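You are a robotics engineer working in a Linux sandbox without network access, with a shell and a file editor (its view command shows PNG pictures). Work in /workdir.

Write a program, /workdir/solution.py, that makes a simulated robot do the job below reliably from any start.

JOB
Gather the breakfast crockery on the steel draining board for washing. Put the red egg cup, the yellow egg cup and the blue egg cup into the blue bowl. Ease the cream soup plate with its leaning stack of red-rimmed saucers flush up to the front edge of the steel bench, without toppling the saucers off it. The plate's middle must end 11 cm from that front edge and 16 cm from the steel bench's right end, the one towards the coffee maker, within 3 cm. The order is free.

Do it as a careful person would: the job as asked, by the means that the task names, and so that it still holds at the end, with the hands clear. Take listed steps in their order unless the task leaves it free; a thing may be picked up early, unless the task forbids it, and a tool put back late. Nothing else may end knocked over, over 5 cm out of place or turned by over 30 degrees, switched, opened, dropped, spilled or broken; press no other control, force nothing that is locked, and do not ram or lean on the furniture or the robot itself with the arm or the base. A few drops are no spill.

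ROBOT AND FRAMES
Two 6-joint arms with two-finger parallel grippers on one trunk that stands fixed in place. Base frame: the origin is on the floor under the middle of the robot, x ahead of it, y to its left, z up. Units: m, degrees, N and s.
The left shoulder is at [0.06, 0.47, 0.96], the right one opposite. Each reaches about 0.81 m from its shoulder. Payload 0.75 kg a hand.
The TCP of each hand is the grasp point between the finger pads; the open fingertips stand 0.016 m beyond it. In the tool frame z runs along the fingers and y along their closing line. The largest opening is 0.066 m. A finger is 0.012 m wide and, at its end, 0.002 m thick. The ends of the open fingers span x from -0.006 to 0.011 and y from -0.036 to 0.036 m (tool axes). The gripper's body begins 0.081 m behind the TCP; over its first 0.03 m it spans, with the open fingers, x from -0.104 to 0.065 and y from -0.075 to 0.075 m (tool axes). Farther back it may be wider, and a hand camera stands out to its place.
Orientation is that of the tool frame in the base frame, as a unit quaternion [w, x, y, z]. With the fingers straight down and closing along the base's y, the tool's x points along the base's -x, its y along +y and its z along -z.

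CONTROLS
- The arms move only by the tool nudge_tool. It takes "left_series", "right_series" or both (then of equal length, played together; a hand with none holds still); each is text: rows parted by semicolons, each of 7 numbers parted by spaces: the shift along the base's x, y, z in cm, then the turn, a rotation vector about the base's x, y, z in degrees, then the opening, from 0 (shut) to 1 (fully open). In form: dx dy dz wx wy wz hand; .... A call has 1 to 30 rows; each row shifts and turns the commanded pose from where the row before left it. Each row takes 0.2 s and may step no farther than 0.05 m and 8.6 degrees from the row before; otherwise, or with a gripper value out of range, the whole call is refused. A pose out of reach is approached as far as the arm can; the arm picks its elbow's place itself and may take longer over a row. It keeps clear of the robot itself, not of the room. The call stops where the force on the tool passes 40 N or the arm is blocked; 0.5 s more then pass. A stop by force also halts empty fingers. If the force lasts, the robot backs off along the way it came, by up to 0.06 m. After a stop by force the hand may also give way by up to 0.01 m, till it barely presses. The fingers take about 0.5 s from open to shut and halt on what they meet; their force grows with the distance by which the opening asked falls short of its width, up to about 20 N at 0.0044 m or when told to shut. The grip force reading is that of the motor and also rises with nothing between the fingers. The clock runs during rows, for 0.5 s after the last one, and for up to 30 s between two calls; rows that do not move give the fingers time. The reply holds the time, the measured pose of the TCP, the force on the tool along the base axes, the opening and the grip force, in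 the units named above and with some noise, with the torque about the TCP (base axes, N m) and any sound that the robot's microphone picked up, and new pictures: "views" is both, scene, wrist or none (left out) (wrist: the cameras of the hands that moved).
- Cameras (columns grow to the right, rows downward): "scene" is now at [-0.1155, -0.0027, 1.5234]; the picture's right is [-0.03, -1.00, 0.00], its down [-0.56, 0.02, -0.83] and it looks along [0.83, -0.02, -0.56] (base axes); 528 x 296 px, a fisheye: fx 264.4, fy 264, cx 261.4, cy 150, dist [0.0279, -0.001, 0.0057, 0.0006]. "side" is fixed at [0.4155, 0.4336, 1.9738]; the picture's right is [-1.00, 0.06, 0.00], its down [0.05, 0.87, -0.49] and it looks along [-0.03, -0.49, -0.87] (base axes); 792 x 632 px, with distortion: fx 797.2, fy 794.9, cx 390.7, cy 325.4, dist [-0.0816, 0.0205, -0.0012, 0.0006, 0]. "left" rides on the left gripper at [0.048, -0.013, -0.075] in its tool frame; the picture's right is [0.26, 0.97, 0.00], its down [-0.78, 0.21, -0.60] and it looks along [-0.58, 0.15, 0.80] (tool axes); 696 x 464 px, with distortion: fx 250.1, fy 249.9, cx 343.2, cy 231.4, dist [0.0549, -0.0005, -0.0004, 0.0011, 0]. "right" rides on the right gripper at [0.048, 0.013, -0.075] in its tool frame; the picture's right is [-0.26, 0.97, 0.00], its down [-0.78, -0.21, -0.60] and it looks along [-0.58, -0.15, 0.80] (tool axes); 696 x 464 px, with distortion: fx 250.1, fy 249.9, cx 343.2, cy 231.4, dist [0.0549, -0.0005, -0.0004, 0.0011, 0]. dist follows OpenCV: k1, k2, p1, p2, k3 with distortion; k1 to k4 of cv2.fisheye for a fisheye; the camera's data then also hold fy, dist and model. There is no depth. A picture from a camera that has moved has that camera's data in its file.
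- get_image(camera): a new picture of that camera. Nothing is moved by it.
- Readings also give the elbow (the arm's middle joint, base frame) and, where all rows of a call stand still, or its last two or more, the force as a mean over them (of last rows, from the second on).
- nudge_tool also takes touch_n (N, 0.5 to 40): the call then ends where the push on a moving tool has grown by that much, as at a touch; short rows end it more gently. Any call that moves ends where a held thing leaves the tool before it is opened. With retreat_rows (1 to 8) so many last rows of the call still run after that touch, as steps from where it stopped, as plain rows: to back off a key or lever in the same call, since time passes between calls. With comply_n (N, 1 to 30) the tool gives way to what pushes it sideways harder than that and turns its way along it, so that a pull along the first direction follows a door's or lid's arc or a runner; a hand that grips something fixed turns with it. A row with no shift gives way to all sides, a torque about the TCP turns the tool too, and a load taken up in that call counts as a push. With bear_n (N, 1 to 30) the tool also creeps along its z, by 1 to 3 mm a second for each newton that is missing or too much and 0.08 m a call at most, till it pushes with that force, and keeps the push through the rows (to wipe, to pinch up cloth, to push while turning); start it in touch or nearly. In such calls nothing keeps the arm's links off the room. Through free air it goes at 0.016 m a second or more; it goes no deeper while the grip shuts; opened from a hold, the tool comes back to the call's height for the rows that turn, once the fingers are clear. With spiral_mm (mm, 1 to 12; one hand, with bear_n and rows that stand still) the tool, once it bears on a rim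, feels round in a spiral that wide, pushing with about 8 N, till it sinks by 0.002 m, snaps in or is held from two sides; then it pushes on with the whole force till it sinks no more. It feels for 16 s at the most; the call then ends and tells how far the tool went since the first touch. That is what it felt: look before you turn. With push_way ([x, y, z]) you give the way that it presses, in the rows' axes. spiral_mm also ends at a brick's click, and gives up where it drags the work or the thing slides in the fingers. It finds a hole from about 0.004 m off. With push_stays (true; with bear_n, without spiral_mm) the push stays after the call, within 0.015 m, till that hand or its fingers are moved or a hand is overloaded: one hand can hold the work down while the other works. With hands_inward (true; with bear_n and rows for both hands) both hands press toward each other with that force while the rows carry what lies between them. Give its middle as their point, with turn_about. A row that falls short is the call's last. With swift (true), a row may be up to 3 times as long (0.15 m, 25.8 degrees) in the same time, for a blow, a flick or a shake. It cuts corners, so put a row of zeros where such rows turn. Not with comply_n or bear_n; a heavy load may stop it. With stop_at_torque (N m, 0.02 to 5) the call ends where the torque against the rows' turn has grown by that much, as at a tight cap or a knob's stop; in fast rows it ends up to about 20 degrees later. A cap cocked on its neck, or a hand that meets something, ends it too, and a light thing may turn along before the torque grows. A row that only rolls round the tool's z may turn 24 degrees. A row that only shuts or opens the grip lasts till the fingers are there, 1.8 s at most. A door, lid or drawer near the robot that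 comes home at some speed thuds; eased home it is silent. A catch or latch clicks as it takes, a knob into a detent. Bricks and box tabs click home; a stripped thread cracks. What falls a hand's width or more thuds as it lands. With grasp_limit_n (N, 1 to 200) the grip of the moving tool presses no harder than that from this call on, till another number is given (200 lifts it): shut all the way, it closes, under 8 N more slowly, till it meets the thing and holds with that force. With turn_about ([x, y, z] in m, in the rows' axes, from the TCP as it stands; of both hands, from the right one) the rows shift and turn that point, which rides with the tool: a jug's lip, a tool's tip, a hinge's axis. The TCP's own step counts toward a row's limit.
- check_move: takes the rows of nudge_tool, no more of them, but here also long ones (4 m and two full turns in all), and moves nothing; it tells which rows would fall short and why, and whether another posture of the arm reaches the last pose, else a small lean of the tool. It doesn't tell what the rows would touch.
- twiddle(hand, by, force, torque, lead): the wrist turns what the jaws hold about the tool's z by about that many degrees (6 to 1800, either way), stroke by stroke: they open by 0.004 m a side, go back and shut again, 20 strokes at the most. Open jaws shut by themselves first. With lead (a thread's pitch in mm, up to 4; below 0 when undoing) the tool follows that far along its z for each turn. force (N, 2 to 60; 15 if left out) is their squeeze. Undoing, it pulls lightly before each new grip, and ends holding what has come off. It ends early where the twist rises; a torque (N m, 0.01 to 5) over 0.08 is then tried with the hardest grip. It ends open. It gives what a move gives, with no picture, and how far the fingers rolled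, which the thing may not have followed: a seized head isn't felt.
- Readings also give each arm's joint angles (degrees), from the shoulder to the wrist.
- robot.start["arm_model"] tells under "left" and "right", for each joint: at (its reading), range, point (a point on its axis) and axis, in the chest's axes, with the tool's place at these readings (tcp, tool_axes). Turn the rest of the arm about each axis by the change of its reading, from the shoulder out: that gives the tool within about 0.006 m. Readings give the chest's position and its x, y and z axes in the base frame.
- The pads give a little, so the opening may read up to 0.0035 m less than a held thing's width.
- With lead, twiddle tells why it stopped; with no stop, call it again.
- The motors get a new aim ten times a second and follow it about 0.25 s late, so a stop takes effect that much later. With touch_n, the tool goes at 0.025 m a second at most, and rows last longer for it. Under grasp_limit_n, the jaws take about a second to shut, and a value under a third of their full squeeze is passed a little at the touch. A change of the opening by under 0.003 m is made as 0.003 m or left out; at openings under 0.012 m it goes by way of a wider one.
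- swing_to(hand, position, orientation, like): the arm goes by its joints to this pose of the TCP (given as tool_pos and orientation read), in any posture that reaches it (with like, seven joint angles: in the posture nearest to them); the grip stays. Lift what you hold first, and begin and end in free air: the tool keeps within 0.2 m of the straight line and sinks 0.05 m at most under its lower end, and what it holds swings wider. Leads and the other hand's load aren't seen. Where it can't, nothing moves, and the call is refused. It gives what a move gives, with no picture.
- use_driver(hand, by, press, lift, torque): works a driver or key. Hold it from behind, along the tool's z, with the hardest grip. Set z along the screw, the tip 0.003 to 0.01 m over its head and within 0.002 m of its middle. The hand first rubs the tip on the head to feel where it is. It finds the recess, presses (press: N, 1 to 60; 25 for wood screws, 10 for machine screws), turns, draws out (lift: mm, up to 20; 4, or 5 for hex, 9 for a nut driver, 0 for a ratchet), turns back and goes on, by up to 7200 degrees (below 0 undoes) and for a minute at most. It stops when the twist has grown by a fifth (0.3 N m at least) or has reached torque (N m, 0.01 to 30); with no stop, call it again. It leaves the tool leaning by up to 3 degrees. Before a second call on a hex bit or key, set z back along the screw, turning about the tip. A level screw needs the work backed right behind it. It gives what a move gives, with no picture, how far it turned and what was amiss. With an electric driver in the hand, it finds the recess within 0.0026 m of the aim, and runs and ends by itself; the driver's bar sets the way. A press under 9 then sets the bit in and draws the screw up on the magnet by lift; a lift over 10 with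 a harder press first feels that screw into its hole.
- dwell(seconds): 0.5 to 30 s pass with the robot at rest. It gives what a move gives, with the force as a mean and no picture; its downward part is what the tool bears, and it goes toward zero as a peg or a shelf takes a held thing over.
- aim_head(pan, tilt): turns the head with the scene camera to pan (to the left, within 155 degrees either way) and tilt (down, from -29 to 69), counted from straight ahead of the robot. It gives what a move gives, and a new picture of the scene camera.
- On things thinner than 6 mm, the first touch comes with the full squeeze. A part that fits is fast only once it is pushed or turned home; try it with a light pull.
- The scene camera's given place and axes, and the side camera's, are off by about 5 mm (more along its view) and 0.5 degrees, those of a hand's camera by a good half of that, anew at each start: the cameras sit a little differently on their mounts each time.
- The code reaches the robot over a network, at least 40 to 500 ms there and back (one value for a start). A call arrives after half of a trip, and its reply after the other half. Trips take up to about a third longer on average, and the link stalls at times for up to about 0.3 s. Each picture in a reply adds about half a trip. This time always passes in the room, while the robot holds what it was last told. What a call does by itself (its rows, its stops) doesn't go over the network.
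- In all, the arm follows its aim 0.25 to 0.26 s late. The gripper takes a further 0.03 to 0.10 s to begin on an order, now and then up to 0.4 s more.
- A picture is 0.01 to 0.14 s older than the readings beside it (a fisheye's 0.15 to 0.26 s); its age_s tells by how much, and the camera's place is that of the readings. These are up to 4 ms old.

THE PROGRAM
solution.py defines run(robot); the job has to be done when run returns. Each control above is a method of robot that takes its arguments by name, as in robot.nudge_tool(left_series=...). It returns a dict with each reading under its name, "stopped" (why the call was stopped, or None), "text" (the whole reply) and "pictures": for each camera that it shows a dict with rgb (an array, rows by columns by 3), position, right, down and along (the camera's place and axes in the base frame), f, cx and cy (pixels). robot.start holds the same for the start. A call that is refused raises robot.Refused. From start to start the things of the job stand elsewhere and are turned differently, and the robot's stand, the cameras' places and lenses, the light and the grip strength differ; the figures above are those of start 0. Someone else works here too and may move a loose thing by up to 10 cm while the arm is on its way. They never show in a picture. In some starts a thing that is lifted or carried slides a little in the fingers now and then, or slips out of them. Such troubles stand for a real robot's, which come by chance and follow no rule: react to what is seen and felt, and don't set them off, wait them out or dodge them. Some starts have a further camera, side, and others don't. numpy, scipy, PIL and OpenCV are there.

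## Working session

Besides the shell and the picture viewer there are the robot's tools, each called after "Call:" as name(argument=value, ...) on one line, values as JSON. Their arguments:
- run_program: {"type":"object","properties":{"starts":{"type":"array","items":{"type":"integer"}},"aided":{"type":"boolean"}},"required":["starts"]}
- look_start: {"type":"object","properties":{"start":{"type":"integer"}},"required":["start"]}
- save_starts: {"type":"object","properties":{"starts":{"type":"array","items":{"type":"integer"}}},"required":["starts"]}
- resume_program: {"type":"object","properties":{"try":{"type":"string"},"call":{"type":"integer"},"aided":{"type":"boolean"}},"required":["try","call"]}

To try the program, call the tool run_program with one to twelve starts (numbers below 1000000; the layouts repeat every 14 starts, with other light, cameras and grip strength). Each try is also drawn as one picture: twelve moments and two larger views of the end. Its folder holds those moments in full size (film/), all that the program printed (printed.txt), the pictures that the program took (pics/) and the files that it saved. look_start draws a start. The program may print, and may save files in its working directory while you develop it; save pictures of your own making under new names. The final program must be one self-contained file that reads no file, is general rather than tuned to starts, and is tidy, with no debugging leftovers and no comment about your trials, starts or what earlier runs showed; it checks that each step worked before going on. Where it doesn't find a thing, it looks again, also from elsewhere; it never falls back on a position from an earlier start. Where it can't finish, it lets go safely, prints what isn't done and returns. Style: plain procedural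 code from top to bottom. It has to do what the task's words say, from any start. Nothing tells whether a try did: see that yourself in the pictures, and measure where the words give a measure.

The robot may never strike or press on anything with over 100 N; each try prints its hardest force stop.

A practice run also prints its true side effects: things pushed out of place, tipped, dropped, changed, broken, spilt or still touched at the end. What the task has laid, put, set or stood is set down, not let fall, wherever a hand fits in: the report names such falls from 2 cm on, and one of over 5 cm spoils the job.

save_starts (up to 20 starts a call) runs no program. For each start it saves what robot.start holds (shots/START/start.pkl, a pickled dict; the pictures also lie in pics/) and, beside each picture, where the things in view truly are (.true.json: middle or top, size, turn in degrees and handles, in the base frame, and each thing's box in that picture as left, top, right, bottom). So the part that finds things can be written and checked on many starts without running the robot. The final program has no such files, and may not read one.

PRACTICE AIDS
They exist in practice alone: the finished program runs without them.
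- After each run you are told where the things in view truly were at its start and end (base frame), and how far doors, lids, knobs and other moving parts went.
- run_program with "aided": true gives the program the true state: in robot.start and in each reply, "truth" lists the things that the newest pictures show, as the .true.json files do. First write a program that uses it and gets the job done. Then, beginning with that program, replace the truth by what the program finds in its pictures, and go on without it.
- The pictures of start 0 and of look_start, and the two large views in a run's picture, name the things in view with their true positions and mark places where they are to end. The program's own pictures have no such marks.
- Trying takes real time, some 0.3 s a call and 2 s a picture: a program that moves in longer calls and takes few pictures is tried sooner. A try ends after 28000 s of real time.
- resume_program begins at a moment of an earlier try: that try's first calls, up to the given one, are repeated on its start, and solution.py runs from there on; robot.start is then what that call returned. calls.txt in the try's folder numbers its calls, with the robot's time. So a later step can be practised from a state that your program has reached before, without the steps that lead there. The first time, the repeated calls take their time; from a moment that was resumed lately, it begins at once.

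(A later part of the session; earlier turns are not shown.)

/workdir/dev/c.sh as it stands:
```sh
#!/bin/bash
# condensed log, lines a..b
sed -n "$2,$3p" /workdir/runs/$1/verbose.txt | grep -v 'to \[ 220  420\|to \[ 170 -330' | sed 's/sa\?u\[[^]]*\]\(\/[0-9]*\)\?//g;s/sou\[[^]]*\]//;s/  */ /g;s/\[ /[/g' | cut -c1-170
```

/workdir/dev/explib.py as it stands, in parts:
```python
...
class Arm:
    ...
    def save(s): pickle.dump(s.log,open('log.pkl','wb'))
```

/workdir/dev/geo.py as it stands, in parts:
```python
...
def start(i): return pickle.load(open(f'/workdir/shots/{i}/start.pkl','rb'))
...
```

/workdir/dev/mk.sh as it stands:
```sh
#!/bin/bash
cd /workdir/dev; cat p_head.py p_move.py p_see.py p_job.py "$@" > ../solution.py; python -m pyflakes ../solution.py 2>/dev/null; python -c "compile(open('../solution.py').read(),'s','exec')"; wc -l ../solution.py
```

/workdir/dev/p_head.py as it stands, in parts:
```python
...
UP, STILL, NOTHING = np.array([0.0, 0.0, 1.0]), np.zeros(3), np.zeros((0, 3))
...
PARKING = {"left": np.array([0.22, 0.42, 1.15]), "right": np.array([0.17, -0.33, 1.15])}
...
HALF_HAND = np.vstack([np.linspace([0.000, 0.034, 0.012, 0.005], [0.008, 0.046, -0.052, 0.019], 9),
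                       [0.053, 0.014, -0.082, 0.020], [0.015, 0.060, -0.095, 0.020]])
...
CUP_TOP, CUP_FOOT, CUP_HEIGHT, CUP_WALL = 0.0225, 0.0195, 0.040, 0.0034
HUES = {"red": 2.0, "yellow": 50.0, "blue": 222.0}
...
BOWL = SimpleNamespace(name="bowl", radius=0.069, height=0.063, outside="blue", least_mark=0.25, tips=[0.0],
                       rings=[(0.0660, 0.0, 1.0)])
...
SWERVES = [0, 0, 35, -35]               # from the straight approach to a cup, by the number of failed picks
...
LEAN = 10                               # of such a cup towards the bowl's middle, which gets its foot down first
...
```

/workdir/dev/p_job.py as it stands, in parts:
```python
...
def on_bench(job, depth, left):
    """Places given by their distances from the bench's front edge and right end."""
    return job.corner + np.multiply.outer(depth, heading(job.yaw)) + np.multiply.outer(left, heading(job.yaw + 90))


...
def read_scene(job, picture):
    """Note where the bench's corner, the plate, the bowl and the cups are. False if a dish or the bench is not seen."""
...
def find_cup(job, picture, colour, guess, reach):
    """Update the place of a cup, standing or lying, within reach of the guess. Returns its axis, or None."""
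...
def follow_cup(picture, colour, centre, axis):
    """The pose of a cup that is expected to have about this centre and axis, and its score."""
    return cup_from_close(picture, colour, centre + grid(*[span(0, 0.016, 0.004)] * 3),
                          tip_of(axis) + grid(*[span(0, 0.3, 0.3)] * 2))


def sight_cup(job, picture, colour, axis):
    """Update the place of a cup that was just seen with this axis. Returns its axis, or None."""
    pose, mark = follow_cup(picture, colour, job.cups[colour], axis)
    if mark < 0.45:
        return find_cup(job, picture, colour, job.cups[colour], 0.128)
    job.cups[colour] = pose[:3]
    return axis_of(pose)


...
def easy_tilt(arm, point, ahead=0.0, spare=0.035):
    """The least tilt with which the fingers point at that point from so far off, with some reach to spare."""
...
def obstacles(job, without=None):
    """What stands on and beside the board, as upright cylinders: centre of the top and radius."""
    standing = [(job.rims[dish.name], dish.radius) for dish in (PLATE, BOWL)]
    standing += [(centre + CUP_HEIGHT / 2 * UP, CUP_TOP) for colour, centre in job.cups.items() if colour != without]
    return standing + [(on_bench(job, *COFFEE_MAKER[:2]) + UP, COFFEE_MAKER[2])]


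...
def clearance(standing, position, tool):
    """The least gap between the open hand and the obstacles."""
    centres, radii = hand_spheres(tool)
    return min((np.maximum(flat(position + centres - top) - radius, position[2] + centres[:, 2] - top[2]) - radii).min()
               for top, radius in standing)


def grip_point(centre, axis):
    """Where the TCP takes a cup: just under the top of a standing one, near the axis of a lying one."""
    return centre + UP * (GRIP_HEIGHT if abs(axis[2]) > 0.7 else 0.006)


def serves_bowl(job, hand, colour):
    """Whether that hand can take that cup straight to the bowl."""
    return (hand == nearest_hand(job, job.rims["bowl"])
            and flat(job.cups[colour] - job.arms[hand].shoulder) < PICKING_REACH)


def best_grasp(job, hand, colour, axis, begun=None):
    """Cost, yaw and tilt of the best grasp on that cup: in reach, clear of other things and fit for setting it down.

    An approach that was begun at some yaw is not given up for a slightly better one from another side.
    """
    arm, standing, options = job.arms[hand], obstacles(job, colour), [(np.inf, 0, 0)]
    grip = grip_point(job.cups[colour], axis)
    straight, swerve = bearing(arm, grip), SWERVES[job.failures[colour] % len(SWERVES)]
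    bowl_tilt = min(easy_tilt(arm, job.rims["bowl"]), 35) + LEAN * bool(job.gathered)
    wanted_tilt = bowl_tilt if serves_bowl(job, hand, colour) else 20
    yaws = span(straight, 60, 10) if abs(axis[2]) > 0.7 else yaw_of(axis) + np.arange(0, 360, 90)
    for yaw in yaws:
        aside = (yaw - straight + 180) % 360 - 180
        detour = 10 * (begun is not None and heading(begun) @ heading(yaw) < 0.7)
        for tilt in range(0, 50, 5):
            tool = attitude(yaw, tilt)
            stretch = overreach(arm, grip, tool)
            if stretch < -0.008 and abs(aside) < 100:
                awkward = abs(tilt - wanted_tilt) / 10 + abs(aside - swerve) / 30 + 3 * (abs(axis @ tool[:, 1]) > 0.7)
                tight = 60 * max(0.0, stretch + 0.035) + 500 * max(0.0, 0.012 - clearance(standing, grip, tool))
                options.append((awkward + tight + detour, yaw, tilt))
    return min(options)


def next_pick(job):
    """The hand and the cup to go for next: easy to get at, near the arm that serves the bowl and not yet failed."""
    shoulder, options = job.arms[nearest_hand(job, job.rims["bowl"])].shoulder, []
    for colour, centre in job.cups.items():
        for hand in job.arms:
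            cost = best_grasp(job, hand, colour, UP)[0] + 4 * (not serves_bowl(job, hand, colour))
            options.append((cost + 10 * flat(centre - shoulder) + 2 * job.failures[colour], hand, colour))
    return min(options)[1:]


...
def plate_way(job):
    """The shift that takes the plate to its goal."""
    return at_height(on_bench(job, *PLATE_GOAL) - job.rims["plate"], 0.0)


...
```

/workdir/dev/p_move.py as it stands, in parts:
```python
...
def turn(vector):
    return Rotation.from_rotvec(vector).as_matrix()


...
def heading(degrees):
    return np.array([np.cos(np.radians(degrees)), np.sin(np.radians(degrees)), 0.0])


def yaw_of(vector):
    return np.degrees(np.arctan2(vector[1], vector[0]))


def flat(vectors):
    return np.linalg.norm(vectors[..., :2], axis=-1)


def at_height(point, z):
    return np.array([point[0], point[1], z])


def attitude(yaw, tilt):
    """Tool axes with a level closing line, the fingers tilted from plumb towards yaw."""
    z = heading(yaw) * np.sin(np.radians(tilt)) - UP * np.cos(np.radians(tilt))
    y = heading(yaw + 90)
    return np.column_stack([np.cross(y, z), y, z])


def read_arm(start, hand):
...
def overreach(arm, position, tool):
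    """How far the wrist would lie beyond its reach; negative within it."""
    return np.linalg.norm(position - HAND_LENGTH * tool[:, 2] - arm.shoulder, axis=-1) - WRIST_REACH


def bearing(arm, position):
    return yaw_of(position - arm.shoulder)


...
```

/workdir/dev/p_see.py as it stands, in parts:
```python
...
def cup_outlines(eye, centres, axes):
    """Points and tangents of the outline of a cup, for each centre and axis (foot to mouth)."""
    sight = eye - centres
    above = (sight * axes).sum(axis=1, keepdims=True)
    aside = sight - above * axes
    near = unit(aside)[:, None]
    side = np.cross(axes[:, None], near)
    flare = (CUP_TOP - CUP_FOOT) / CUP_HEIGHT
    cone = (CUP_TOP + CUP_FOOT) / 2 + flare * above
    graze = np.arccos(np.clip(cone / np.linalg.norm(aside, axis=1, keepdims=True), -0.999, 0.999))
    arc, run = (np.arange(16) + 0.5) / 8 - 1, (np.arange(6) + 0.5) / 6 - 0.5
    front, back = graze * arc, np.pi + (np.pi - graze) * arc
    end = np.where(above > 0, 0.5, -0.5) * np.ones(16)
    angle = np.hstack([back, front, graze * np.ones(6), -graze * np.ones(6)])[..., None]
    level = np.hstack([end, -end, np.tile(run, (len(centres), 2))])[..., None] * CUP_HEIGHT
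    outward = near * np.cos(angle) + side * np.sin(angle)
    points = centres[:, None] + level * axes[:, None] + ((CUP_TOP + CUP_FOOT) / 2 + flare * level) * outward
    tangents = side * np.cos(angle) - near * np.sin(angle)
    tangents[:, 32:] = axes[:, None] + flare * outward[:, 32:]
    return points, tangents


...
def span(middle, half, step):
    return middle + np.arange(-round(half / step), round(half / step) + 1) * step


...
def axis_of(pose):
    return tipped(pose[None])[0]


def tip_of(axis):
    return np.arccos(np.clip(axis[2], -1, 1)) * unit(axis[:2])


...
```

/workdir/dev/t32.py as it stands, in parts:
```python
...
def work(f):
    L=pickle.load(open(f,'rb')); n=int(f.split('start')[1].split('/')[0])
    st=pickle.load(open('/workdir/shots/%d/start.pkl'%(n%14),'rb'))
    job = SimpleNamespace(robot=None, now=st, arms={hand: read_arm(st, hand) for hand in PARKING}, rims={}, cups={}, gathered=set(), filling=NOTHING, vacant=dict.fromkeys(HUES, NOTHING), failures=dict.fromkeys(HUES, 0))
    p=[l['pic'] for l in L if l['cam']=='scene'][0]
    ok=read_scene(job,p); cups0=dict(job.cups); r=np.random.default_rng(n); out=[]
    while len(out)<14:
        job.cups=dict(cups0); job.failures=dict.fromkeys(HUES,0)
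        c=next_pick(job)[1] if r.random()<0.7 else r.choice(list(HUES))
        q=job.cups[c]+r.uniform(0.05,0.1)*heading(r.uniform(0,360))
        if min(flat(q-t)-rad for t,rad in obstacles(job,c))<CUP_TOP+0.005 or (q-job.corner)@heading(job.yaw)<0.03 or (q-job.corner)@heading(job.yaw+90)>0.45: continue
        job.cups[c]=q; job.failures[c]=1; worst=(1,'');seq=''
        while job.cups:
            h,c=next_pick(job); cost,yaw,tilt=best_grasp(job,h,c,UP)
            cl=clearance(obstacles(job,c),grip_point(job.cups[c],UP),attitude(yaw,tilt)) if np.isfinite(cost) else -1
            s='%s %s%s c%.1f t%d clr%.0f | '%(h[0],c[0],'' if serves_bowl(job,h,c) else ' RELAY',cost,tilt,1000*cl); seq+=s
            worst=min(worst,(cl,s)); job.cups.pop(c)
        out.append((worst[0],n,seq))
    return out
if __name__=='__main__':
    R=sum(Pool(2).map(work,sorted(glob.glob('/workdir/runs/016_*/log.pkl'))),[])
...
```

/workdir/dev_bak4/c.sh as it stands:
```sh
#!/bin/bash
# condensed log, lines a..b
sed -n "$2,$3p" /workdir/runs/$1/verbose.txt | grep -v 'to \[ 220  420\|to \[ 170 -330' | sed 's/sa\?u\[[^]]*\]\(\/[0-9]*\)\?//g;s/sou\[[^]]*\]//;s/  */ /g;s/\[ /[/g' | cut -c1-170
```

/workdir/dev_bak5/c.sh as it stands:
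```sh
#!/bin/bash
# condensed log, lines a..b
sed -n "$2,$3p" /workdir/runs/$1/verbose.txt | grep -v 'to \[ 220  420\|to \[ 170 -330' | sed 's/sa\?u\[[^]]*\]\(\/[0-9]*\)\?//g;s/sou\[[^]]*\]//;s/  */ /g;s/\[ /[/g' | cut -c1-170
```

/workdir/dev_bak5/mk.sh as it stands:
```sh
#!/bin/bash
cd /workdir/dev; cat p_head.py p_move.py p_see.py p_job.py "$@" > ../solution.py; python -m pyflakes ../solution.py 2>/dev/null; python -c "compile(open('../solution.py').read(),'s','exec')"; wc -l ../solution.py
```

```bash
cd /workdir/dev; cat show.py; python show.py 4 0.85 026.124:4,5,6,7,9,10,11,12,16,17,20,21
```

```text
import sys
exec(open('/workdir/dev/p_head.py').read()+open('/workdir/dev/p_move.py').read()+open('/workdir/dev/p_see.py').read()+open('/workdir/dev/viz.py').read())
import pickle,glob
from mont import mont
ims=[]
for a in sys.argv[3:]:
    run,ks=a.split(':'); run=run.replace('.','_start'); L=pickle.load(open(sorted(glob.glob(f'/workdir/runs/{run}/log.pkl')+glob.glob(f'/workdir/runs/{run}_*/log.pkl'))[0],'rb'))
    for k in ks.split(','):
        l=L[int(k)]; p=l['pic']; im=p['rgb'][...,::-1].copy()
        for kind,name,x,m in l['fits']:
            if kind=='cup': draw_cup(im,p,x)
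            elif kind=='cloud': dots(im,p,x[::2],dict(red=(255,255,0),yellow=(255,0,0),blue=(0,255,255))[name]) if len(x) else None
            else: draw_dish(im,p,[*x,0,0][:5],0.066 if name=='bowl' else 0.105,(255,0,255))
        im=im[30:380,130:570] if l['cam']!='scene' else cv2.resize(cv2.convertScaleAbs(im[40:215,160:380],alpha=1.8),None,fx=2,fy=2,interpolation=cv2.INTER_CUBIC)
        im=im.copy(); cv2.putText(im,f'{run}:{k}',(3,14),0,0.5,(0,255,255),1); ims.append(im)
mont(ims,int(sys.argv[1]),'/workdir/m_a.png',float(sys.argv[2]))
```

View /workdir/m_a.png

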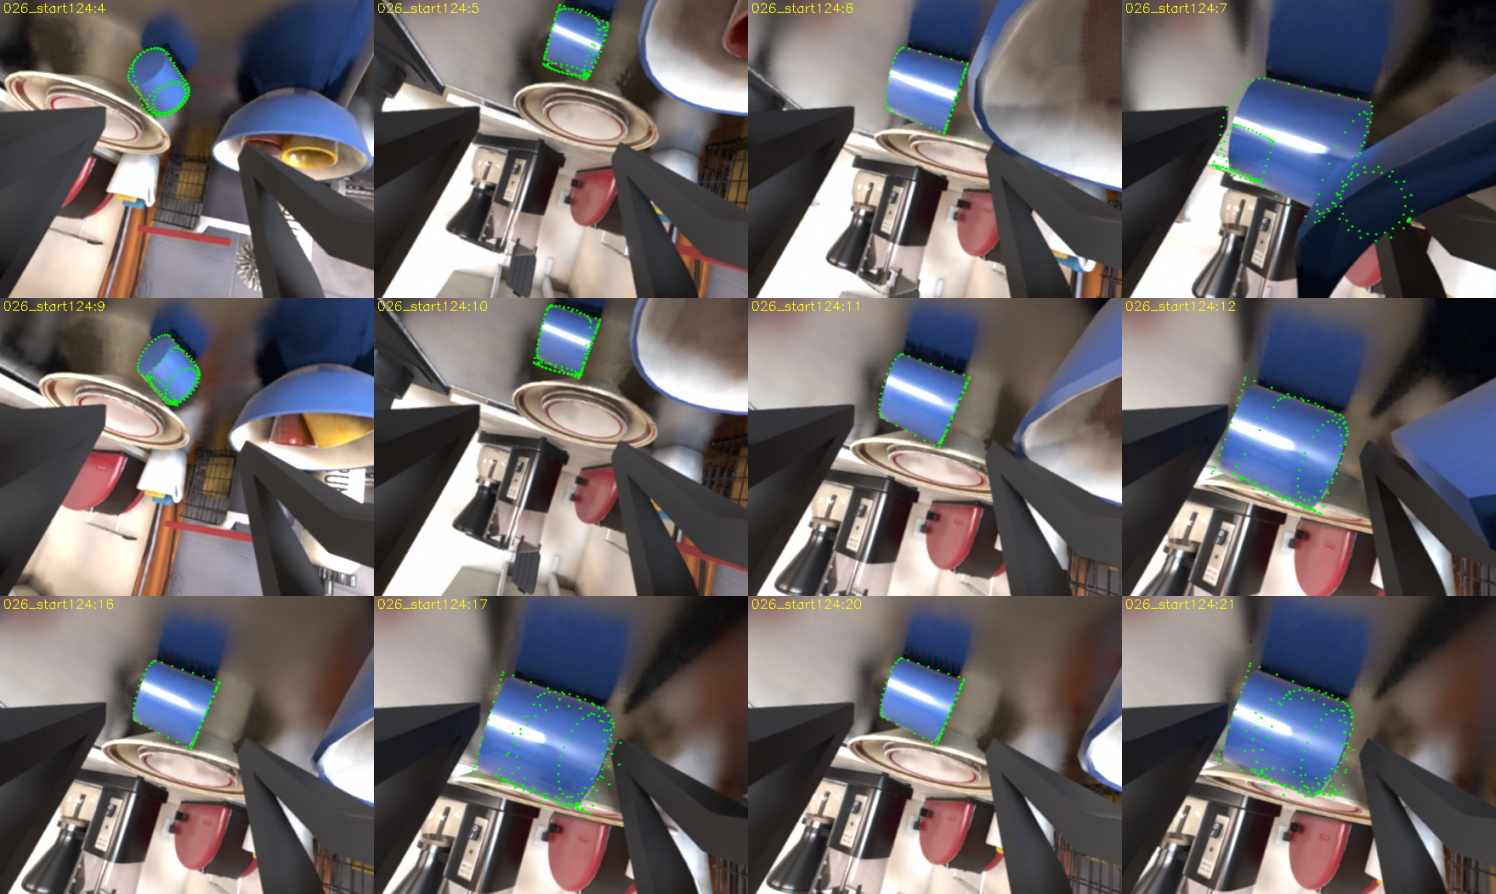

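```bash
cd /workdir/dev; grep -n "front, back" -A2 p_see.py; python - <<'E'
s=open('p_see.py').read()
old='''    front, back = graze * arc, np.pi + (np.pi - graze) * arc
'''
new='''    front = graze * arc
    back = np.where(np.abs(above) > CUP_HEIGHT / 2, np.pi + (np.pi - graze) * arc, front)
'''
assert old in s; s=s.replace(old,new); open('p_see.py','w').write(s)
E
cat > t41.py <<'E'
exec(''.join(open('/workdir/dev/'+f).read() for f in ('p_head.py','p_move.py','p_see.py','p_job.py')))
import pickle,glob
np.set_printoptions(precision=3,suppress=True)
L=pickle.load(open('/workdir/runs/026_start124/log.pkl','rb'))
for a,b in ((5,6),(6,7),(10,11),(11,12),(16,17),(20,21),(25,26)):
    x=max(L[a]['fits'],key=lambda f:f[3])[2]
    x,m=follow_cup(L[a]['pic'],'blue',x[:3],axis_of(x))
    y,n=follow_cup(L[b]['pic'],'blue',x[:3],axis_of(x))
    print(a,x[:3],np.degrees(x[3:]).round(),'%.2f'%m,'|',b,y[:3],np.degrees(y[3:]).round(),'%.2f'%n,'was %.2f'%L[b]['fits'][0][3])
st=pickle.load(open(sorted(glob.glob('/workdir/shots/*/start.pkl'))[0],'rb'))
job=SimpleNamespace(now=st,arms={h:read_arm(st,h) for h in PARKING},rims={},cups={},gathered={'red','yellow'},filling=NOTHING,vacant=dict.fromkeys(HUES,NOTHING),failures=dict.fromkeys(HUES,0))
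read_scene(job,L[0]['pic'])
for c in (job.cups['blue'],np.array([.493,-.024,.921])):
  job.cups['blue']=c
  for hand in PARKING:
    for ax in (UP,heading(0)):
        cost,yaw,tilt=best_grasp(job,hand,'blue',ax)
        print(hand,ax,'%.1f'%cost,round(yaw),tilt,'clear %.3f'%clearance(obstacles(job,'blue'),grip_point(c,ax),attitude(yaw,tilt)))
E
python t41.py; cd ../runs; echo; grep -c slipped */printed.txt | grep -v ':0' | tr '\n' ' '; echo; ls -d 02[0-5]_* | wc -l
```

```text
80:    front, back = graze * arc, np.pi + (np.pi - graze) * arc
81-    end = np.where(above > 0, 0.5, -0.5) * np.ones(16)
82-    angle = np.hstack([back, front, graze * np.ones(6), -graze * np.ones(6)])[..., None]
5 [ 0.496 -0.02   0.918] [78.  9.] 0.76 | 6 [ 0.492 -0.025  0.915] [82.  6.] 0.59 was 0.59
6 [ 0.492 -0.025  0.915] [82.  5.] 0.59 | 7 [ 0.489 -0.029  0.917] [80.  2.] 0.41 was 0.29
10 [ 0.496 -0.021  0.914] [81.  7.] 0.76 | 11 [ 0.494 -0.022  0.92 ] [76. 13.] 0.62 was 0.61
11 [ 0.494 -0.021  0.92 ] [76. 13.] 0.62 | 12 [ 0.489 -0.028  0.918] [82.  3.] 0.48 was 0.31
16 [ 0.493 -0.021  0.92 ] [76. 15.] 0.62 | 17 [ 0.489 -0.028  0.919] [82.  3.] 0.46 was 0.31
20 [ 0.493 -0.021  0.92 ] [76. 16.] 0.61 | 21 [ 0.49  -0.028  0.919] [82.  3.] 0.50 was 0.33
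25 [ 0.494 -0.023  0.922] [76. 13.] 0.59 | 26 [ 0.49  -0.028  0.919] [83.  0.] 0.49 was 0.34
left [0. 0. 1.] 4.1 -38 45 clear 0.004
left [1. 0. 0.] 12.8 0 45 clear -0.009
right [0. 0. 1.] 9.0 86 25 clear 0.000
right [1. 0. 0.] 13.9 0 35 clear -0.009
left [0. 0. 1.] 3.3 -49 45 clear 0.005
left [1. 0. 0.] 16.1 0 45 clear -0.015
right [0. 0. 1.] 10.2 96 30 clear -0.001
right [1. 0. 0.] 16.2 0 35 clear -0.014

010_start4/printed.txt:1 016_start103/printed.txt:1 016_start106/printed.txt:1 017_start20/printed.txt:3 017_start21/printed.txt:3 017_start22/printed.txt:3 017_start23/printed.txt:3 017_start24/printed.txt:4 017_start25/printed.txt:3 017_start26/printed.txt:3 017_start27/printed.txt:3 023_start10/printed.txt:1 024_start28/printed.txt:3 024_start29/printed.txt:3 024_start30/printed.txt:3 024_start33/printed.txt:3 024_start35/printed.txt:3 024_start37/printed.txt:3 025_start124/printed.txt:2 
40
```

```bash
cd /workdir/dev; cat > t42.py <<'E'
exec(''.join(open('/workdir/dev/'+f).read() for f in ('p_head.py','p_move.py','p_see.py','p_job.py')))
import pickle,glob
from multiprocessing import Pool
def work(f):
    out=[]
    L=pickle.load(open(f,'rb'))
    for k in range(1,len(L)):
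        a,b=L[k-1],L[k]
        fa=[x for x in a['fits'] if x[0]=='cup']; fb=[x for x in b['fits'] if x[0]=='cup']
        if not fa or not fb or a['cam']!=b['cam'] or fa[0][1]!=fb[0][1] or b['now'][b['cam']+'_grip_width']<0.06: continue
        ts=[t for t in b['truth'] if t['name']=='egg cup']
        if not ts: continue
        x=max(fa,key=lambda f:f[3])[2]
        y,m=follow_cup(b['pic'],fa[0][1],x[:3],axis_of(x))
        t=min(ts,key=lambda t:np.linalg.norm(np.array(t['centre'])-y[:3]))
        out.append((f.split('/')[-2],k,fa[0][1],round(float(m),2),round(float(fb[0][3]),2),int(1000*flat(np.array(t['centre'])-y[:3])),t.get('tilt',0)))
    return out
fs=sorted(glob.glob('/workdir/runs/024_*/log.pkl')+glob.glob('/workdir/runs/023_*/log.pkl')+glob.glob('/workdir/runs/017_*/log.pkl'))
with Pool(4) as p: R=sum(p.map(work,fs),[])
print(len(R))
for r in sorted(R,key=lambda r:r[3]):
    if r[3]<0.55 or r[5]>22: print(r)
E
nproc; time python t42.py
```

```text
2
250
('017_start21', 2, 'red', 0.0, 0.0, 365, 0)
('017_start23', 2, 'red', 0.0, 0.0, 350, 0)
('017_start24', 26, 'yellow', 0.0, 0.0, 385, 0)
('023_start4', 18, 'blue', 0.0, 0.0, 443, 0)
('024_start37', 21, 'yellow', 0.0, 0.48, 350, 0)
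('024_start37', 51, 'yellow', 0.0, 0.47, 666, 0)
('024_start29', 6, 'yellow', 0.17, 0.17, 74, 0)
('017_start20', 2, 'red', 0.2, 0.2, 70, 0)
('017_start25', 2, 'red', 0.25, 0.25, 54, 0)
('023_start11', 18, 'blue', 0.26, 0.26, 41, 0)
('024_start35', 3, 'red', 0.27, 0.84, 55, 0)
('024_start30', 2, 'yellow', 0.35, 0.35, 27, 0)
('024_start29', 46, 'yellow', 0.39, 0.4, 9, 0)
('017_start27', 2, 'red', 0.47, 0.48, 50, 0)
('017_start25', 29, 'blue', 0.51, 0.5, 3, 0)
('023_start10', 23, 'blue', 0.51, 0.51, 2, 0)
('024_start29', 51, 'yellow', 0.51, 0.51, 7, 0)
('017_start27', 3, 'red', 0.52, 0.8, 32, 0)
('024_start29', 50, 'yellow', 0.52, 0.52, 7, 0)
('024_start29', 28, 'blue', 0.54, 0.54, 10, 0)
('024_start35', 27, 'blue', 0.55, 0.55, 32, 0)
('024_start35', 26, 'blue', 0.56, 0.56, 24, 0)
('024_start35', 28, 'blue', 0.56, 0.56, 30, 0)
('024_start35', 25, 'blue', 0.66, 0.66, 39, 0)
('024_start35', 24, 'blue', 0.69, 0.69, 26, 0)
real	0m45.701s
user	1m23.971s
sys	0m5.427s
```

```bash
cd /workdir/dev; python - <<'E'
import glob
for f in ('p_see.py','p_job.py'):
    s=open(f).read()
    old='''    if mark < 0.45:
        return find_cup(job, picture, colour, job.cups[colour], 0.128)
'''
    new='''    if mark < (0.45 if stands(axis) else 0.35):
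        return find_cup(job, picture, colour, job.cups[colour], 0.128)
'''
    if old in s: s=s.replace(old,new); print('ok',f)
    s=s.replace('abs(axis[2]) > 0.7','stands(axis)')
    old='''def tip_of(axis):'''
    if old in s: s=s.replace(old,'''def stands(axis):
    return abs(axis[2]) > 0.7


def tip_of(axis):'''); print('def',f)
    open(f,'w').write(s)
E
./mk.sh hook.py; grep -n "stands(" ../solution.py
```

```text
def p_see.py
ok p_job.py
1163 ../solution.py
371:def stands(axis):
684:    if mark < (0.45 if stands(axis) else 0.35):
743:    return centre + UP * (GRIP_HEIGHT if stands(axis) else 0.006)
762:    yaws = span(straight, 60, 10) if stands(axis) else yaw_of(axis) + np.arange(0, 360, 90)
```

Call:
resume_program(try="025_start124", call=90, aided=false)

```text
start 124: the program ran to its end; ended at 351 s after 108 calls; force stops 0; side effects: none; picture: runs/027_start124/film.png
truly, at the start (base frame, m): egg cup middle [0.345, -0.101, 0.92], turned -177.0 degrees; bowl middle [0.578, 0.078, 0.932], turned -78.0 degrees; egg cup middle [0.33, 0.105, 0.92], turned 120.0 degrees; egg cup middle [0.451, 0.021, 0.92], turned 72.0 degrees; soup plate middle [0.55, -0.15, 0.92], turned -90.0 degrees; steel draining board top [0.5, -0.08, 0.9], turned -90.0 degrees; coffee maker switch middle [0.474, -0.386, 1.01], turned to -0.0 degrees (shut 0.0, open 24.0); saucer middle [0.555, -0.161, 0.925], turned -90.0 degrees; saucer middle [0.55, -0.156, 0.916], turned -90.0 degrees; small jar middle [0.38, -0.378, 0.851], turned -90.0 degrees; pull-out bread board middle [0.541, -0.097, 0.836], slid to 0.0 (shut 0.0, open 0.32); coffee maker middle [0.454, -0.505, 1.076], turned -136.0 degrees
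truly, at the end (base frame, m): egg cup middle [0.557, 0.087, 0.939], turned -85.0 degrees; bowl middle [0.57, 0.112, 0.932], turned -59.0 degrees; egg cup middle [0.595, 0.108, 0.932], turned 106.0 degrees; egg cup middle [0.557, 0.133, 0.937], turned 66.0 degrees; soup plate middle [0.399, -0.139, 0.92], turned -91.0 degrees; steel draining board top [0.5, -0.08, 0.9], turned -90.0 degrees; filter holder middle [0.394, -0.571, 1.15], turned -116.0 degrees; coffee maker water arm with the filter lid middle [0.415, -0.55, 1.228], turned to 0.0 degrees (shut 0.0, open 75.0); coffee maker switch middle [0.474, -0.386, 1.01], turned to -0.0 degrees (shut 0.0, open 24.0); coffee jug middle [0.396, -0.578, 1.024], turned -104.0 degrees; small jar middle [0.38, -0.378, 0.851], turned -90.0 degrees; coffee maker middle [0.454, -0.505, 1.076], turned -136.0 degrees; saucer middle [0.409, -0.144, 0.925], turned -83.0 degrees; saucer middle [0.404, -0.141, 0.916], turned -84.0 degrees; dishwasher power button middle [0.296, -0.383, 0.757], slid to -0.0 (shut 0.0, open 0.004); dishwasher start button middle [0.296, -0.455, 0.757], slid to -0.0 (shut 0.0, open 0.004)
truly, parts that move: coffee maker switch turns from 0 (shut) to 24 (open) degrees: -0 at the start, -0 to -0 on the way, -0 at the end; pull-out bread board slides from 0 (shut) to 320 (open) mm: 0 at the start, 0 to 0 on the way, 0 at the end; coffee maker water arm with the filter lid turns from 0 (shut) to 75 (open) degrees: 0 at the start, 0 to 0 on the way, 0 at the end; dishwasher power button slides from 0 (shut) to 4 (open) mm: -0 at the start, -0 to -0 on the way, -0 at the end; dishwasher start button slides from 0 (shut) to 4 (open) mm: -0 at the start, -0 to -0 on the way, -0 at the end; tap spout turns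 from -50 (shut) to 50 (open) degrees: 18 at the start, 18 to 18 on the way, 18 at the end; top sink bench drawer slides from 0 (shut) to 380 (open) mm: 0 at the start, 0 to 0 on the way, 0 at the end; second sink bench drawer slides from 0 (shut) to 380 (open) mm: 0 at the start, 0 to 0 on the way, 0 at the end
Setback: the blue egg cup has changed its place
Done.
```

```bash
cd /workdir/dev; ./c.sh 027_start124 19 100; python show.py 4 0.85 027.124:6,7,8,9,10,11,12,13
```

```text
pick_cup left blue
 l t205 to [421 43 1036] tilt45 err [-4 2 -11] F15 w65.8 
 look 4 left 
 camera left [-2 3 -3] skew [0. 0. 0.]
 cup blue [526 -51 915] [-15. -29.] 0.34 err 
 cup blue [487 -31 931] [84. 1.] 0.65 err 
 l t209 to [487 59 1037] tilt45 err [0 -1 -4] F22 w65.8 
 look 5 left 
 camera left [-2 3 -3] skew [0. 0. 0.]
 cup blue [494 -28 912] [1. -29.] 0.38 err 
 cup blue [496 -19 918] [79. 8.] 0.76 err 
 l t212 to [492 19 974] tilt40 err [-1 0 -5] F22 w65.8 
 look 6 left 
 cup blue [493 -21 920] [76. 14.] 0.63 err 
 l t215 to [493 -21 936] tilt40 err [0 -2 -6] F25 w65.8 
 lowered t216 [493 -21 926] err [-1 -4 0] 
 look 7 left 
 cup blue [489 -28 919] [81. 5.] 0.35 err 
 cup blue [486 -36 918] [-3. -13.] 0.18 err 
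 cup blue [570 -71 964] [-42. 87.] 0.58 err 
 !! the blue egg cup has changed its place
 l t219 to [492 -25 1025] tilt39 err [5 0 -14] F27 w65.8 
 l t220 to [492 -25 1025] tilt39 err [3 0 -16] F21 w65.8 
 l t221 to [492 -25 1025] tilt39 err [0 -1 -8] F36 w65.8 
 look 8 scene 
 scene True [287 -288] {'plate': [547, -142], 'bowl': [573, 100], 'blue': [494, -15]} [0.07, 0.19, 0.56] {'red', 'yellow'} way [-149 14]
pick_cup left blue
 l t233 to [435 32 1036] tilt40 err [-5 3 -12] F17 w65.8 
 look 9 left 
 camera left [-1 3 -3] skew [0. 0. 0.]
 cup blue [533 -55 903] [-14. -21.] 0.25 err 
 cup blue [490 -30 931] [84. 0.] 0.73 err 
 l t238 to [489 46 1037] tilt40 err [4 -3 -2] F27 w65.8 
 look 10 left 
 camera left [-2 3 -2] skew [0. 0. 0.]
 cup blue [493 -37 906] [10. 12.] 0.29 err 
 cup blue [497 -21 917] [80. 8.] 0.79 err 
 l t240 to [493 16 973] tilt40 err [-1 -4 -10] F9 w65.4 
 look 11 left 
 cup blue [493 -21 920] [76. 15.] 0.60 err 
 l t243 to [493 -21 936] tilt40 err [5 7 -18] F26 w65.3 
 lowered t243 [493 -21 926] err [5 7 -8] 
 look 12 left 
 cup blue [489 -28 918] [81. 2.] 0.52 err 
 l t245 to [489 -28 918] tilt40 err [9 7 -1] F19 w65.8 
 lowered t245 [489 -28 924] err [9 7 -6] 
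 look 13 left 
 cup blue [489 -29 918] [81. 3.] 0.50 err 
 l t246 to [489 -29 917] tilt40 err [-6 -7 0] F28 w65.8 
 lowered t246 [489 -29 924] err [-6 -7 -7] 
 look 14 left 
 cup blue [489 -29 920] [81. 4.] 0.55 err 
 l t248 to [489 -29 918] tilt40 err [-6 -7 0] F25 w65.6 
 lowered t248 [489 -29 926] err [-6 -7 -8] 
 look 15 left 
 cup blue [489 -28 920] [81. 5.] 0.56 err 
 l t249 to [489 -28 918] tilt40 err [-6 -7 0] F26 w65.3 
 lowered t249 [489 -28 926] err [-6 -7 -8] 
 look 16 left 
 cup blue [489 -29 920] [81. 4.] 0.57 err 
 l t251 to [489 -29 918] tilt40 err [-5 -5 0] F27 w65.3 
 lowered t251 [489 -29 926] err [-5 -5 -8] 
 look 17 left 
 cup blue [489 -28 920] [81. 5.] 0.56 err 
 l t252 to [489 -28 917] tilt40 err [-1 -1 0] F22 w65.0 
 lowered t252 [489 -28 926] err [-1 -1 -8] 
 look 18 left 
 cup blue [490 -28 919] [81. 5.] 0.52 err 
set_in_bowl left
 l t257 to [498 -18 1025] tilt39 err [5 2 -26] F31 w35.5 
 l t258 to [498 -18 1025] tilt39 err [2 -1 -18] F20 w35.5 
 l t259 to [498 -18 1025] tilt39 err [1 1 -2] F8 w35.5 
 l t262 to [541 124 1035] tilt30 err [-1 -1 -3] F12 w35.4 
 look 19 left 
 cup blue [543 123 1033] [49. 72.] 0.49 err 
 dish bowl [582 112 967] [-3. -2.] 0.38 err 
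 l t265 to [538 110 1025] tilt30 err [0 5 4] F26 w35.4 
 look 20 left 
 cup blue [540 113 1030] [84. 38.] 0.54 err 
 dish bowl [579 113 963] [-1. -1.] 0.48 err 
```

View /workdir/m_a.png

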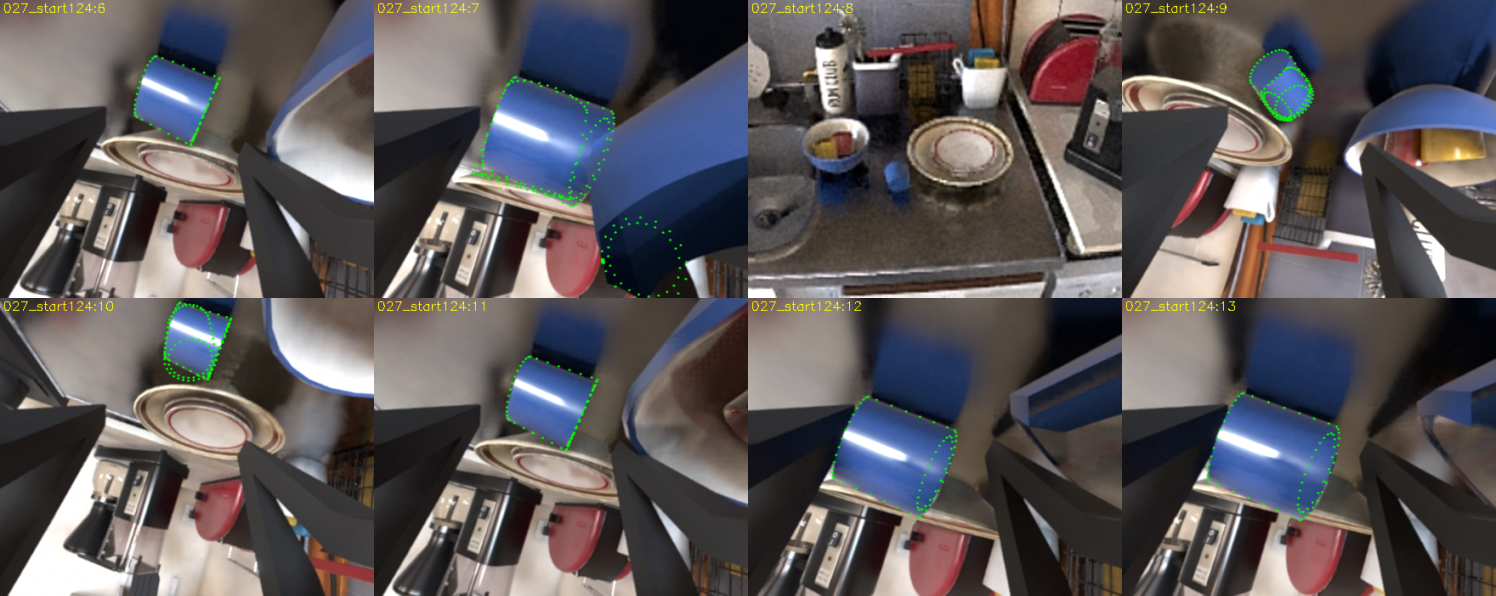

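```bash
cd /workdir/dev; cat > t43.py <<'E'
exec(''.join(open('/workdir/dev/'+f).read() for f in ('p_head.py','p_move.py','p_see.py','p_job.py')))
import pickle,glob,json,collections
from multiprocessing import Pool
def mk(k):
    st=pickle.load(open('/workdir/shots/%d/start.pkl'%k,'rb'))
    T=json.load(open(glob.glob('/workdir/shots/%d/pics/*scene.true.json'%k)[0]))
    T=T if isinstance(T,list) else T['things']
    g=lambda n:[np.array(t.get('centre',t.get('middle',t.get('top')))) for t in T if t['name']==n]
    job=SimpleNamespace(now=st,arms={h:read_arm(st,h) for h in PARKING},rims={},cups={},gathered={'red'},filling=NOTHING,failures=dict.fromkeys(HUES,0))
    if not (g('bowl') and g('soup plate') and g('steel draining board')): return None
    job.rims=dict(bowl=at_height(g('bowl')[0],.963),plate=at_height(g('soup plate')[0],.94))
    job.corner=at_height(g('steel draining board')[0]+[-0.21,-0.22,0],.9); job.yaw=0.
    return job
def gaps(job,hand,ax):
    cost,yaw,tilt=best_grasp(job,hand,'blue',ax)
    if np.isinf(cost): return cost,-1,-1
    ob=obstacles(job,'blue'); p=grip_point(job.cups['blue'],ax); t=attitude(yaw,tilt)
    return cost+4*(not serves_bowl(job,hand,'blue')),clearance(ob[:1],p,t),clearance(ob[1:2],p,t)
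def work(k):
    job=mk(k); out=[]
    if job is None: return out
    rng=np.random.default_rng(k); plate=job.rims['plate'].copy()
    while len(out)<40:
        job.rims['plate']=plate
        c=on_bench(job,rng.uniform(.03,.36),rng.uniform(.08,.42))+.021*UP
        if flat(c-plate)<.115 or flat(c-job.rims['bowl'])<.072 or c[0]>job.rims['bowl'][0]+.02: continue
        job.cups={'blue':c}; ax=heading(rng.uniform(0,360))
        h=next_pick(job)[0]; a=gaps(job,h,ax); b=min(gaps(job,h,ax) for h in PARKING)
        way=plate_way(job); free=min(flat(plate+s*way-c) for s in np.linspace(0,1,20))
        job.rims['plate']=plate+way; d=min(gaps(job,h,ax) for h in PARKING)
        out.append((*a[1:],*b[1:],*d[1:],free))
    return out
if __name__=='__main__':
    with Pool(2) as p: R=np.array(sum(p.map(work,range(14)),[]))
    np.save('mc.npy',R); print(len(R))
    def rep(n,P,B): print(n,'unreach %.2f  plate<-3 %.2f <-10 %.2f  bowl<-3 %.2f <-10 %.2f'%((P==-1).mean(),((P<-.003)&(P>-1)).mean(),((P<-.01)&(P>-1)).mean(),((B<-.003)&(B>-1)).mean(),((B<-.01)&(B>-1)).mean()))
    rep('now      ',R[:,0],R[:,1]); rep('axis     ',R[:,2],R[:,3])
    use=(R[:,2:4].min(1)<0)&(R[:,6]>.112)
    rep('plate 1st',np.where(use,R[:,4],R[:,2]),np.where(use,R[:,5],R[:,3]))
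E
time python t43.py
```

```text
560
now       unreach 0.01  plate<-3 0.06 <-10 0.03  bowl<-3 0.06 <-10 0.04
axis      unreach 0.01  plate<-3 0.06 <-10 0.03  bowl<-3 0.06 <-10 0.04
plate 1st unreach 0.01  plate<-3 0.05 <-10 0.02  bowl<-3 0.06 <-10 0.03
real	0m9.342s
user	0m16.040s
sys	0m0.069s
```

```bash
cd /workdir/dev; cat > t44.py <<'E'
exec(open('/workdir/dev/t43.py').read().split("def gaps")[0])
H0=HALF_HAND.copy()
def plan(job,hand,axis,offs,wb,rolls=(0,)):
    arm,ob=job.arms[hand],obstacles(job,'blue'); grip=grip_point(job.cups['blue'],axis); straight=bearing(arm,grip); best=(np.inf,-1,-1)
    for base in yaw_of(axis)+np.arange(0,360,90):
      for o in offs:
        yaw=base+o; aside=(yaw-straight+180)%360-180
        if abs(aside)>=100: continue
        for tilt in range(0,50,5):
          for roll in rolls:
            tool=turn(np.radians(roll)*heading(yaw))@attitude(yaw,tilt); st=overreach(arm,grip,tool)
            if st<-0.008:
                P,B,C=[clearance([x],grip,tool) for x in ob]
                cost=abs(tilt-35)/10+abs(aside)/30+3*(abs(axis@tool[:,1])>.7)+abs(o)/10+abs(roll)/10+60*max(0,st+.035)+500*max(0,.012-min(P,B,C))+wb*max(0,-B)+4*(not serves_bowl(job,hand,'blue'))
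                best=min(best,(cost,P,B))
    return best
def work(k):
    global HALF_HAND
    job=mk(k); out=[]
    rng=np.random.default_rng(k); plate=job.rims['plate'].copy()
    while len(out)<40:
        c=on_bench(job,rng.uniform(.03,.36),rng.uniform(.08,.42))+.021*UP
        if flat(c-plate)<.115 or flat(c-job.rims['bowl'])<.072 or c[0]>job.rims['bowl'][0]+.02: continue
        job.cups={'blue':c}; ax=heading(rng.uniform(0,360)); h=next_pick(job)[0]; r=[]
        r+=plan(job,h,ax,[0],0)[1:]; r+=plan(job,h,ax,[0],1000)[1:]; r+=plan(job,h,ax,[-20,0,20],0)[1:]; r+=plan(job,h,ax,[-20,0,20],1000)[1:]
        r+=min(plan(job,g,ax,[-20,0,20],1000) for g in PARKING)[1:]
        r+=plan(job,h,ax,[-20,0,20],1000,(-20,0,20))[1:]
        out.append(r)
    return out
if __name__=='__main__':
    with Pool(2) as p: R=np.array(sum(p.map(work,range(14)),[]))
    def rep(n,P,B): print('%-22s'%n,'unreach %.3f  plate<-3 %.3f <-10 %.3f  bowl<-3 %.3f <-10 %.3f'%((P==-1).mean(),((P<-.003)&(P>-1)).mean(),((P<-.01)&(P>-1)).mean(),((B<-.003)&(B>-1)).mean(),((B<-.01)&(B>-1)).mean()))
    for i,n in enumerate(['now','bowl weight','offsets','offs+weight','+either hand','offs+weight+roll']): rep(n,R[:,2*i],R[:,2*i+1])
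E
time python t44.py
```

```text
now                    unreach 0.009  plate<-3 0.077 <-10 0.034  bowl<-3 0.064 <-10 0.041
bowl weight            unreach 0.009  plate<-3 0.077 <-10 0.034  bowl<-3 0.050 <-10 0.034
offsets                unreach 0.004  plate<-3 0.043 <-10 0.027  bowl<-3 0.041 <-10 0.020
offs+weight            unreach 0.004  plate<-3 0.046 <-10 0.030  bowl<-3 0.023 <-10 0.011
+either hand           unreach 0.004  plate<-3 0.050 <-10 0.032  bowl<-3 0.013 <-10 0.004
offs+weight+roll       unreach 0.004  plate<-3 0.029 <-10 0.013  bowl<-3 0.013 <-10 0.000
real	0m20.375s
user	0m35.256s
sys	0m0.069s
```

```bash
cd /workdir/dev; python - <<'E'
s=open('p_job.py').read()
a=s.index('def best_grasp('); b=s.index('def next_pick(')
new='''def grasp_yaws(straight, axis):
    """The yaws from which a cup can be gripped, each with a cost; a lying one is best taken square and by its wall."""
    if stands(axis):
        return [(yaw, 0.0) for yaw in span(straight, 60, 10)]
    return [(yaw_of(axis) + quarter + askew, abs(askew) / 10 + 3 * (quarter in (90, 270)))
            for quarter in range(0, 360, 90) for askew in (-20, 0, 20)]


def best_grasp(job, hand, colour, axis, begun=None):
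    """Cost, yaw and tilt of the best grasp on that cup: in reach, clear of other things and fit for setting it down.

    An approach that was begun at some yaw is not given up for a slightly better one from another side.
    """
    arm, standing, options = job.arms[hand], obstacles(job, colour), [(np.inf, 0, 0)]
    grip = grip_point(job.cups[colour], axis)
    straight, swerve = bearing(arm, grip), SWERVES[job.failures[colour] % len(SWERVES)]
    bowl_tilt = min(easy_tilt(arm, job.rims["bowl"]), 35) + LEAN * bool(job.gathered)
    wanted_tilt = bowl_tilt if serves_bowl(job, hand, colour) else 20
    for yaw, insecure in grasp_yaws(straight, axis):
        aside = (yaw - straight + 180) % 360 - 180
        detour = 10 * (begun is not None and heading(begun) @ heading(yaw) < 0.7)
        for tilt in range(0, 50, 5):
            tool = attitude(yaw, tilt)
            stretch = overreach(arm, grip, tool)
            if stretch < -0.008 and abs(aside) < 100:
                awkward = abs(tilt - wanted_tilt) / 10 + abs(aside - swerve) / 30
                tight = 60 * max(0.0, stretch + 0.035) + 500 * max(0.0, 0.012 - clearance(standing, grip, tool))
                upsetting = 1000 * max(0.0, -clearance([(job.rims["bowl"], BOWL.radius)], grip, tool))
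                options.append((insecure + detour + awkward + tight + upsetting, yaw, tilt))
    return min(options)


'''
s=s[:a]+new+s[b:]; open('p_job.py','w').write(s)
E
python t41.py | tail -8; ./mk.sh hook.py; awk 'length>120' p_*.py
```

```text
left [0. 0. 1.] 4.1 -38 45 clear 0.004
left [1. 0. 0.] 10.8 -20 45 clear -0.004
right [0. 0. 1.] 9.0 86 25 clear 0.000
right [1. 0. 0.] 13.9 0 35 clear -0.009
left [0. 0. 1.] 3.3 -49 45 clear 0.005
left [1. 0. 0.] 13.5 -20 45 clear -0.009
right [0. 0. 1.] 10.2 96 30 clear -0.001
right [1. 0. 0.] 16.2 0 35 clear -0.014
1171 ../solution.py
```

Call:
resume_program(try="025_start124", call=90, aided=false)

```text
start 124: the program ran to its end; ended at 308 s after 79 calls; force stops 0; side effects: none; picture: runs/028_start124/film.png
truly, at the start (base frame, m): egg cup middle [0.345, -0.101, 0.92], turned -177.0 degrees; bowl middle [0.578, 0.078, 0.932], turned -78.0 degrees; egg cup middle [0.33, 0.105, 0.92], turned 120.0 degrees; egg cup middle [0.451, 0.021, 0.92], turned 72.0 degrees; soup plate middle [0.55, -0.15, 0.92], turned -90.0 degrees; steel draining board top [0.5, -0.08, 0.9], turned -90.0 degrees; coffee maker switch middle [0.474, -0.386, 1.01], turned to -0.0 degrees (shut 0.0, open 24.0); saucer middle [0.555, -0.161, 0.925], turned -90.0 degrees; saucer middle [0.55, -0.156, 0.916], turned -90.0 degrees; small jar middle [0.38, -0.378, 0.851], turned -90.0 degrees; pull-out bread board middle [0.541, -0.097, 0.836], slid to 0.0 (shut 0.0, open 0.32); coffee maker middle [0.454, -0.505, 1.076], turned -136.0 degrees
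truly, at the end (base frame, m): egg cup middle [0.56, 0.103, 0.95], turned -91.0 degrees; bowl middle [0.595, 0.106, 0.932], turned -82.0 degrees; egg cup middle [0.602, 0.087, 0.929], turned 82.0 degrees; egg cup middle [0.596, 0.128, 0.935], turned 71.0 degrees; soup plate middle [0.402, -0.138, 0.92], turned -91.0 degrees; steel draining board top [0.5, -0.08, 0.9], turned -90.0 degrees; filter holder middle [0.394, -0.571, 1.15], turned -116.0 degrees; coffee maker water arm with the filter lid middle [0.415, -0.55, 1.228], turned to 0.0 degrees (shut 0.0, open 75.0); coffee maker switch middle [0.474, -0.386, 1.01], turned to -0.0 degrees (shut 0.0, open 24.0); coffee jug middle [0.396, -0.578, 1.024], turned -104.0 degrees; small jar middle [0.38, -0.378, 0.851], turned -90.0 degrees; coffee maker middle [0.454, -0.505, 1.076], turned -136.0 degrees; saucer middle [0.411, -0.147, 0.925], turned -87.0 degrees; saucer middle [0.407, -0.143, 0.916], turned -88.0 degrees; dishwasher power button middle [0.296, -0.383, 0.757], slid to -0.0 (shut 0.0, open 0.004); dishwasher start button middle [0.296, -0.455, 0.757], slid to -0.0 (shut 0.0, open 0.004)
truly, parts that move: coffee maker switch turns from 0 (shut) to 24 (open) degrees: -0 at the start, -0 to -0 on the way, -0 at the end; pull-out bread board slides from 0 (shut) to 320 (open) mm: 0 at the start, 0 to 0 on the way, 0 at the end; coffee maker water arm with the filter lid turns from 0 (shut) to 75 (open) degrees: 0 at the start, 0 to 0 on the way, 0 at the end; dishwasher power button slides from 0 (shut) to 4 (open) mm: -0 at the start, -0 to -0 on the way, -0 at the end; dishwasher start button slides from 0 (shut) to 4 (open) mm: -0 at the start, -0 to -0 on the way, -0 at the end; tap spout turns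 from -50 (shut) to 50 (open) degrees: 18 at the start, 18 to 18 on the way, 18 at the end; top sink bench drawer slides from 0 (shut) to 380 (open) mm: 0 at the start, 0 to 0 on the way, 0 at the end; second sink bench drawer slides from 0 (shut) to 380 (open) mm: 0 at the start, 0 to 0 on the way, 0 at the end
Done.
```

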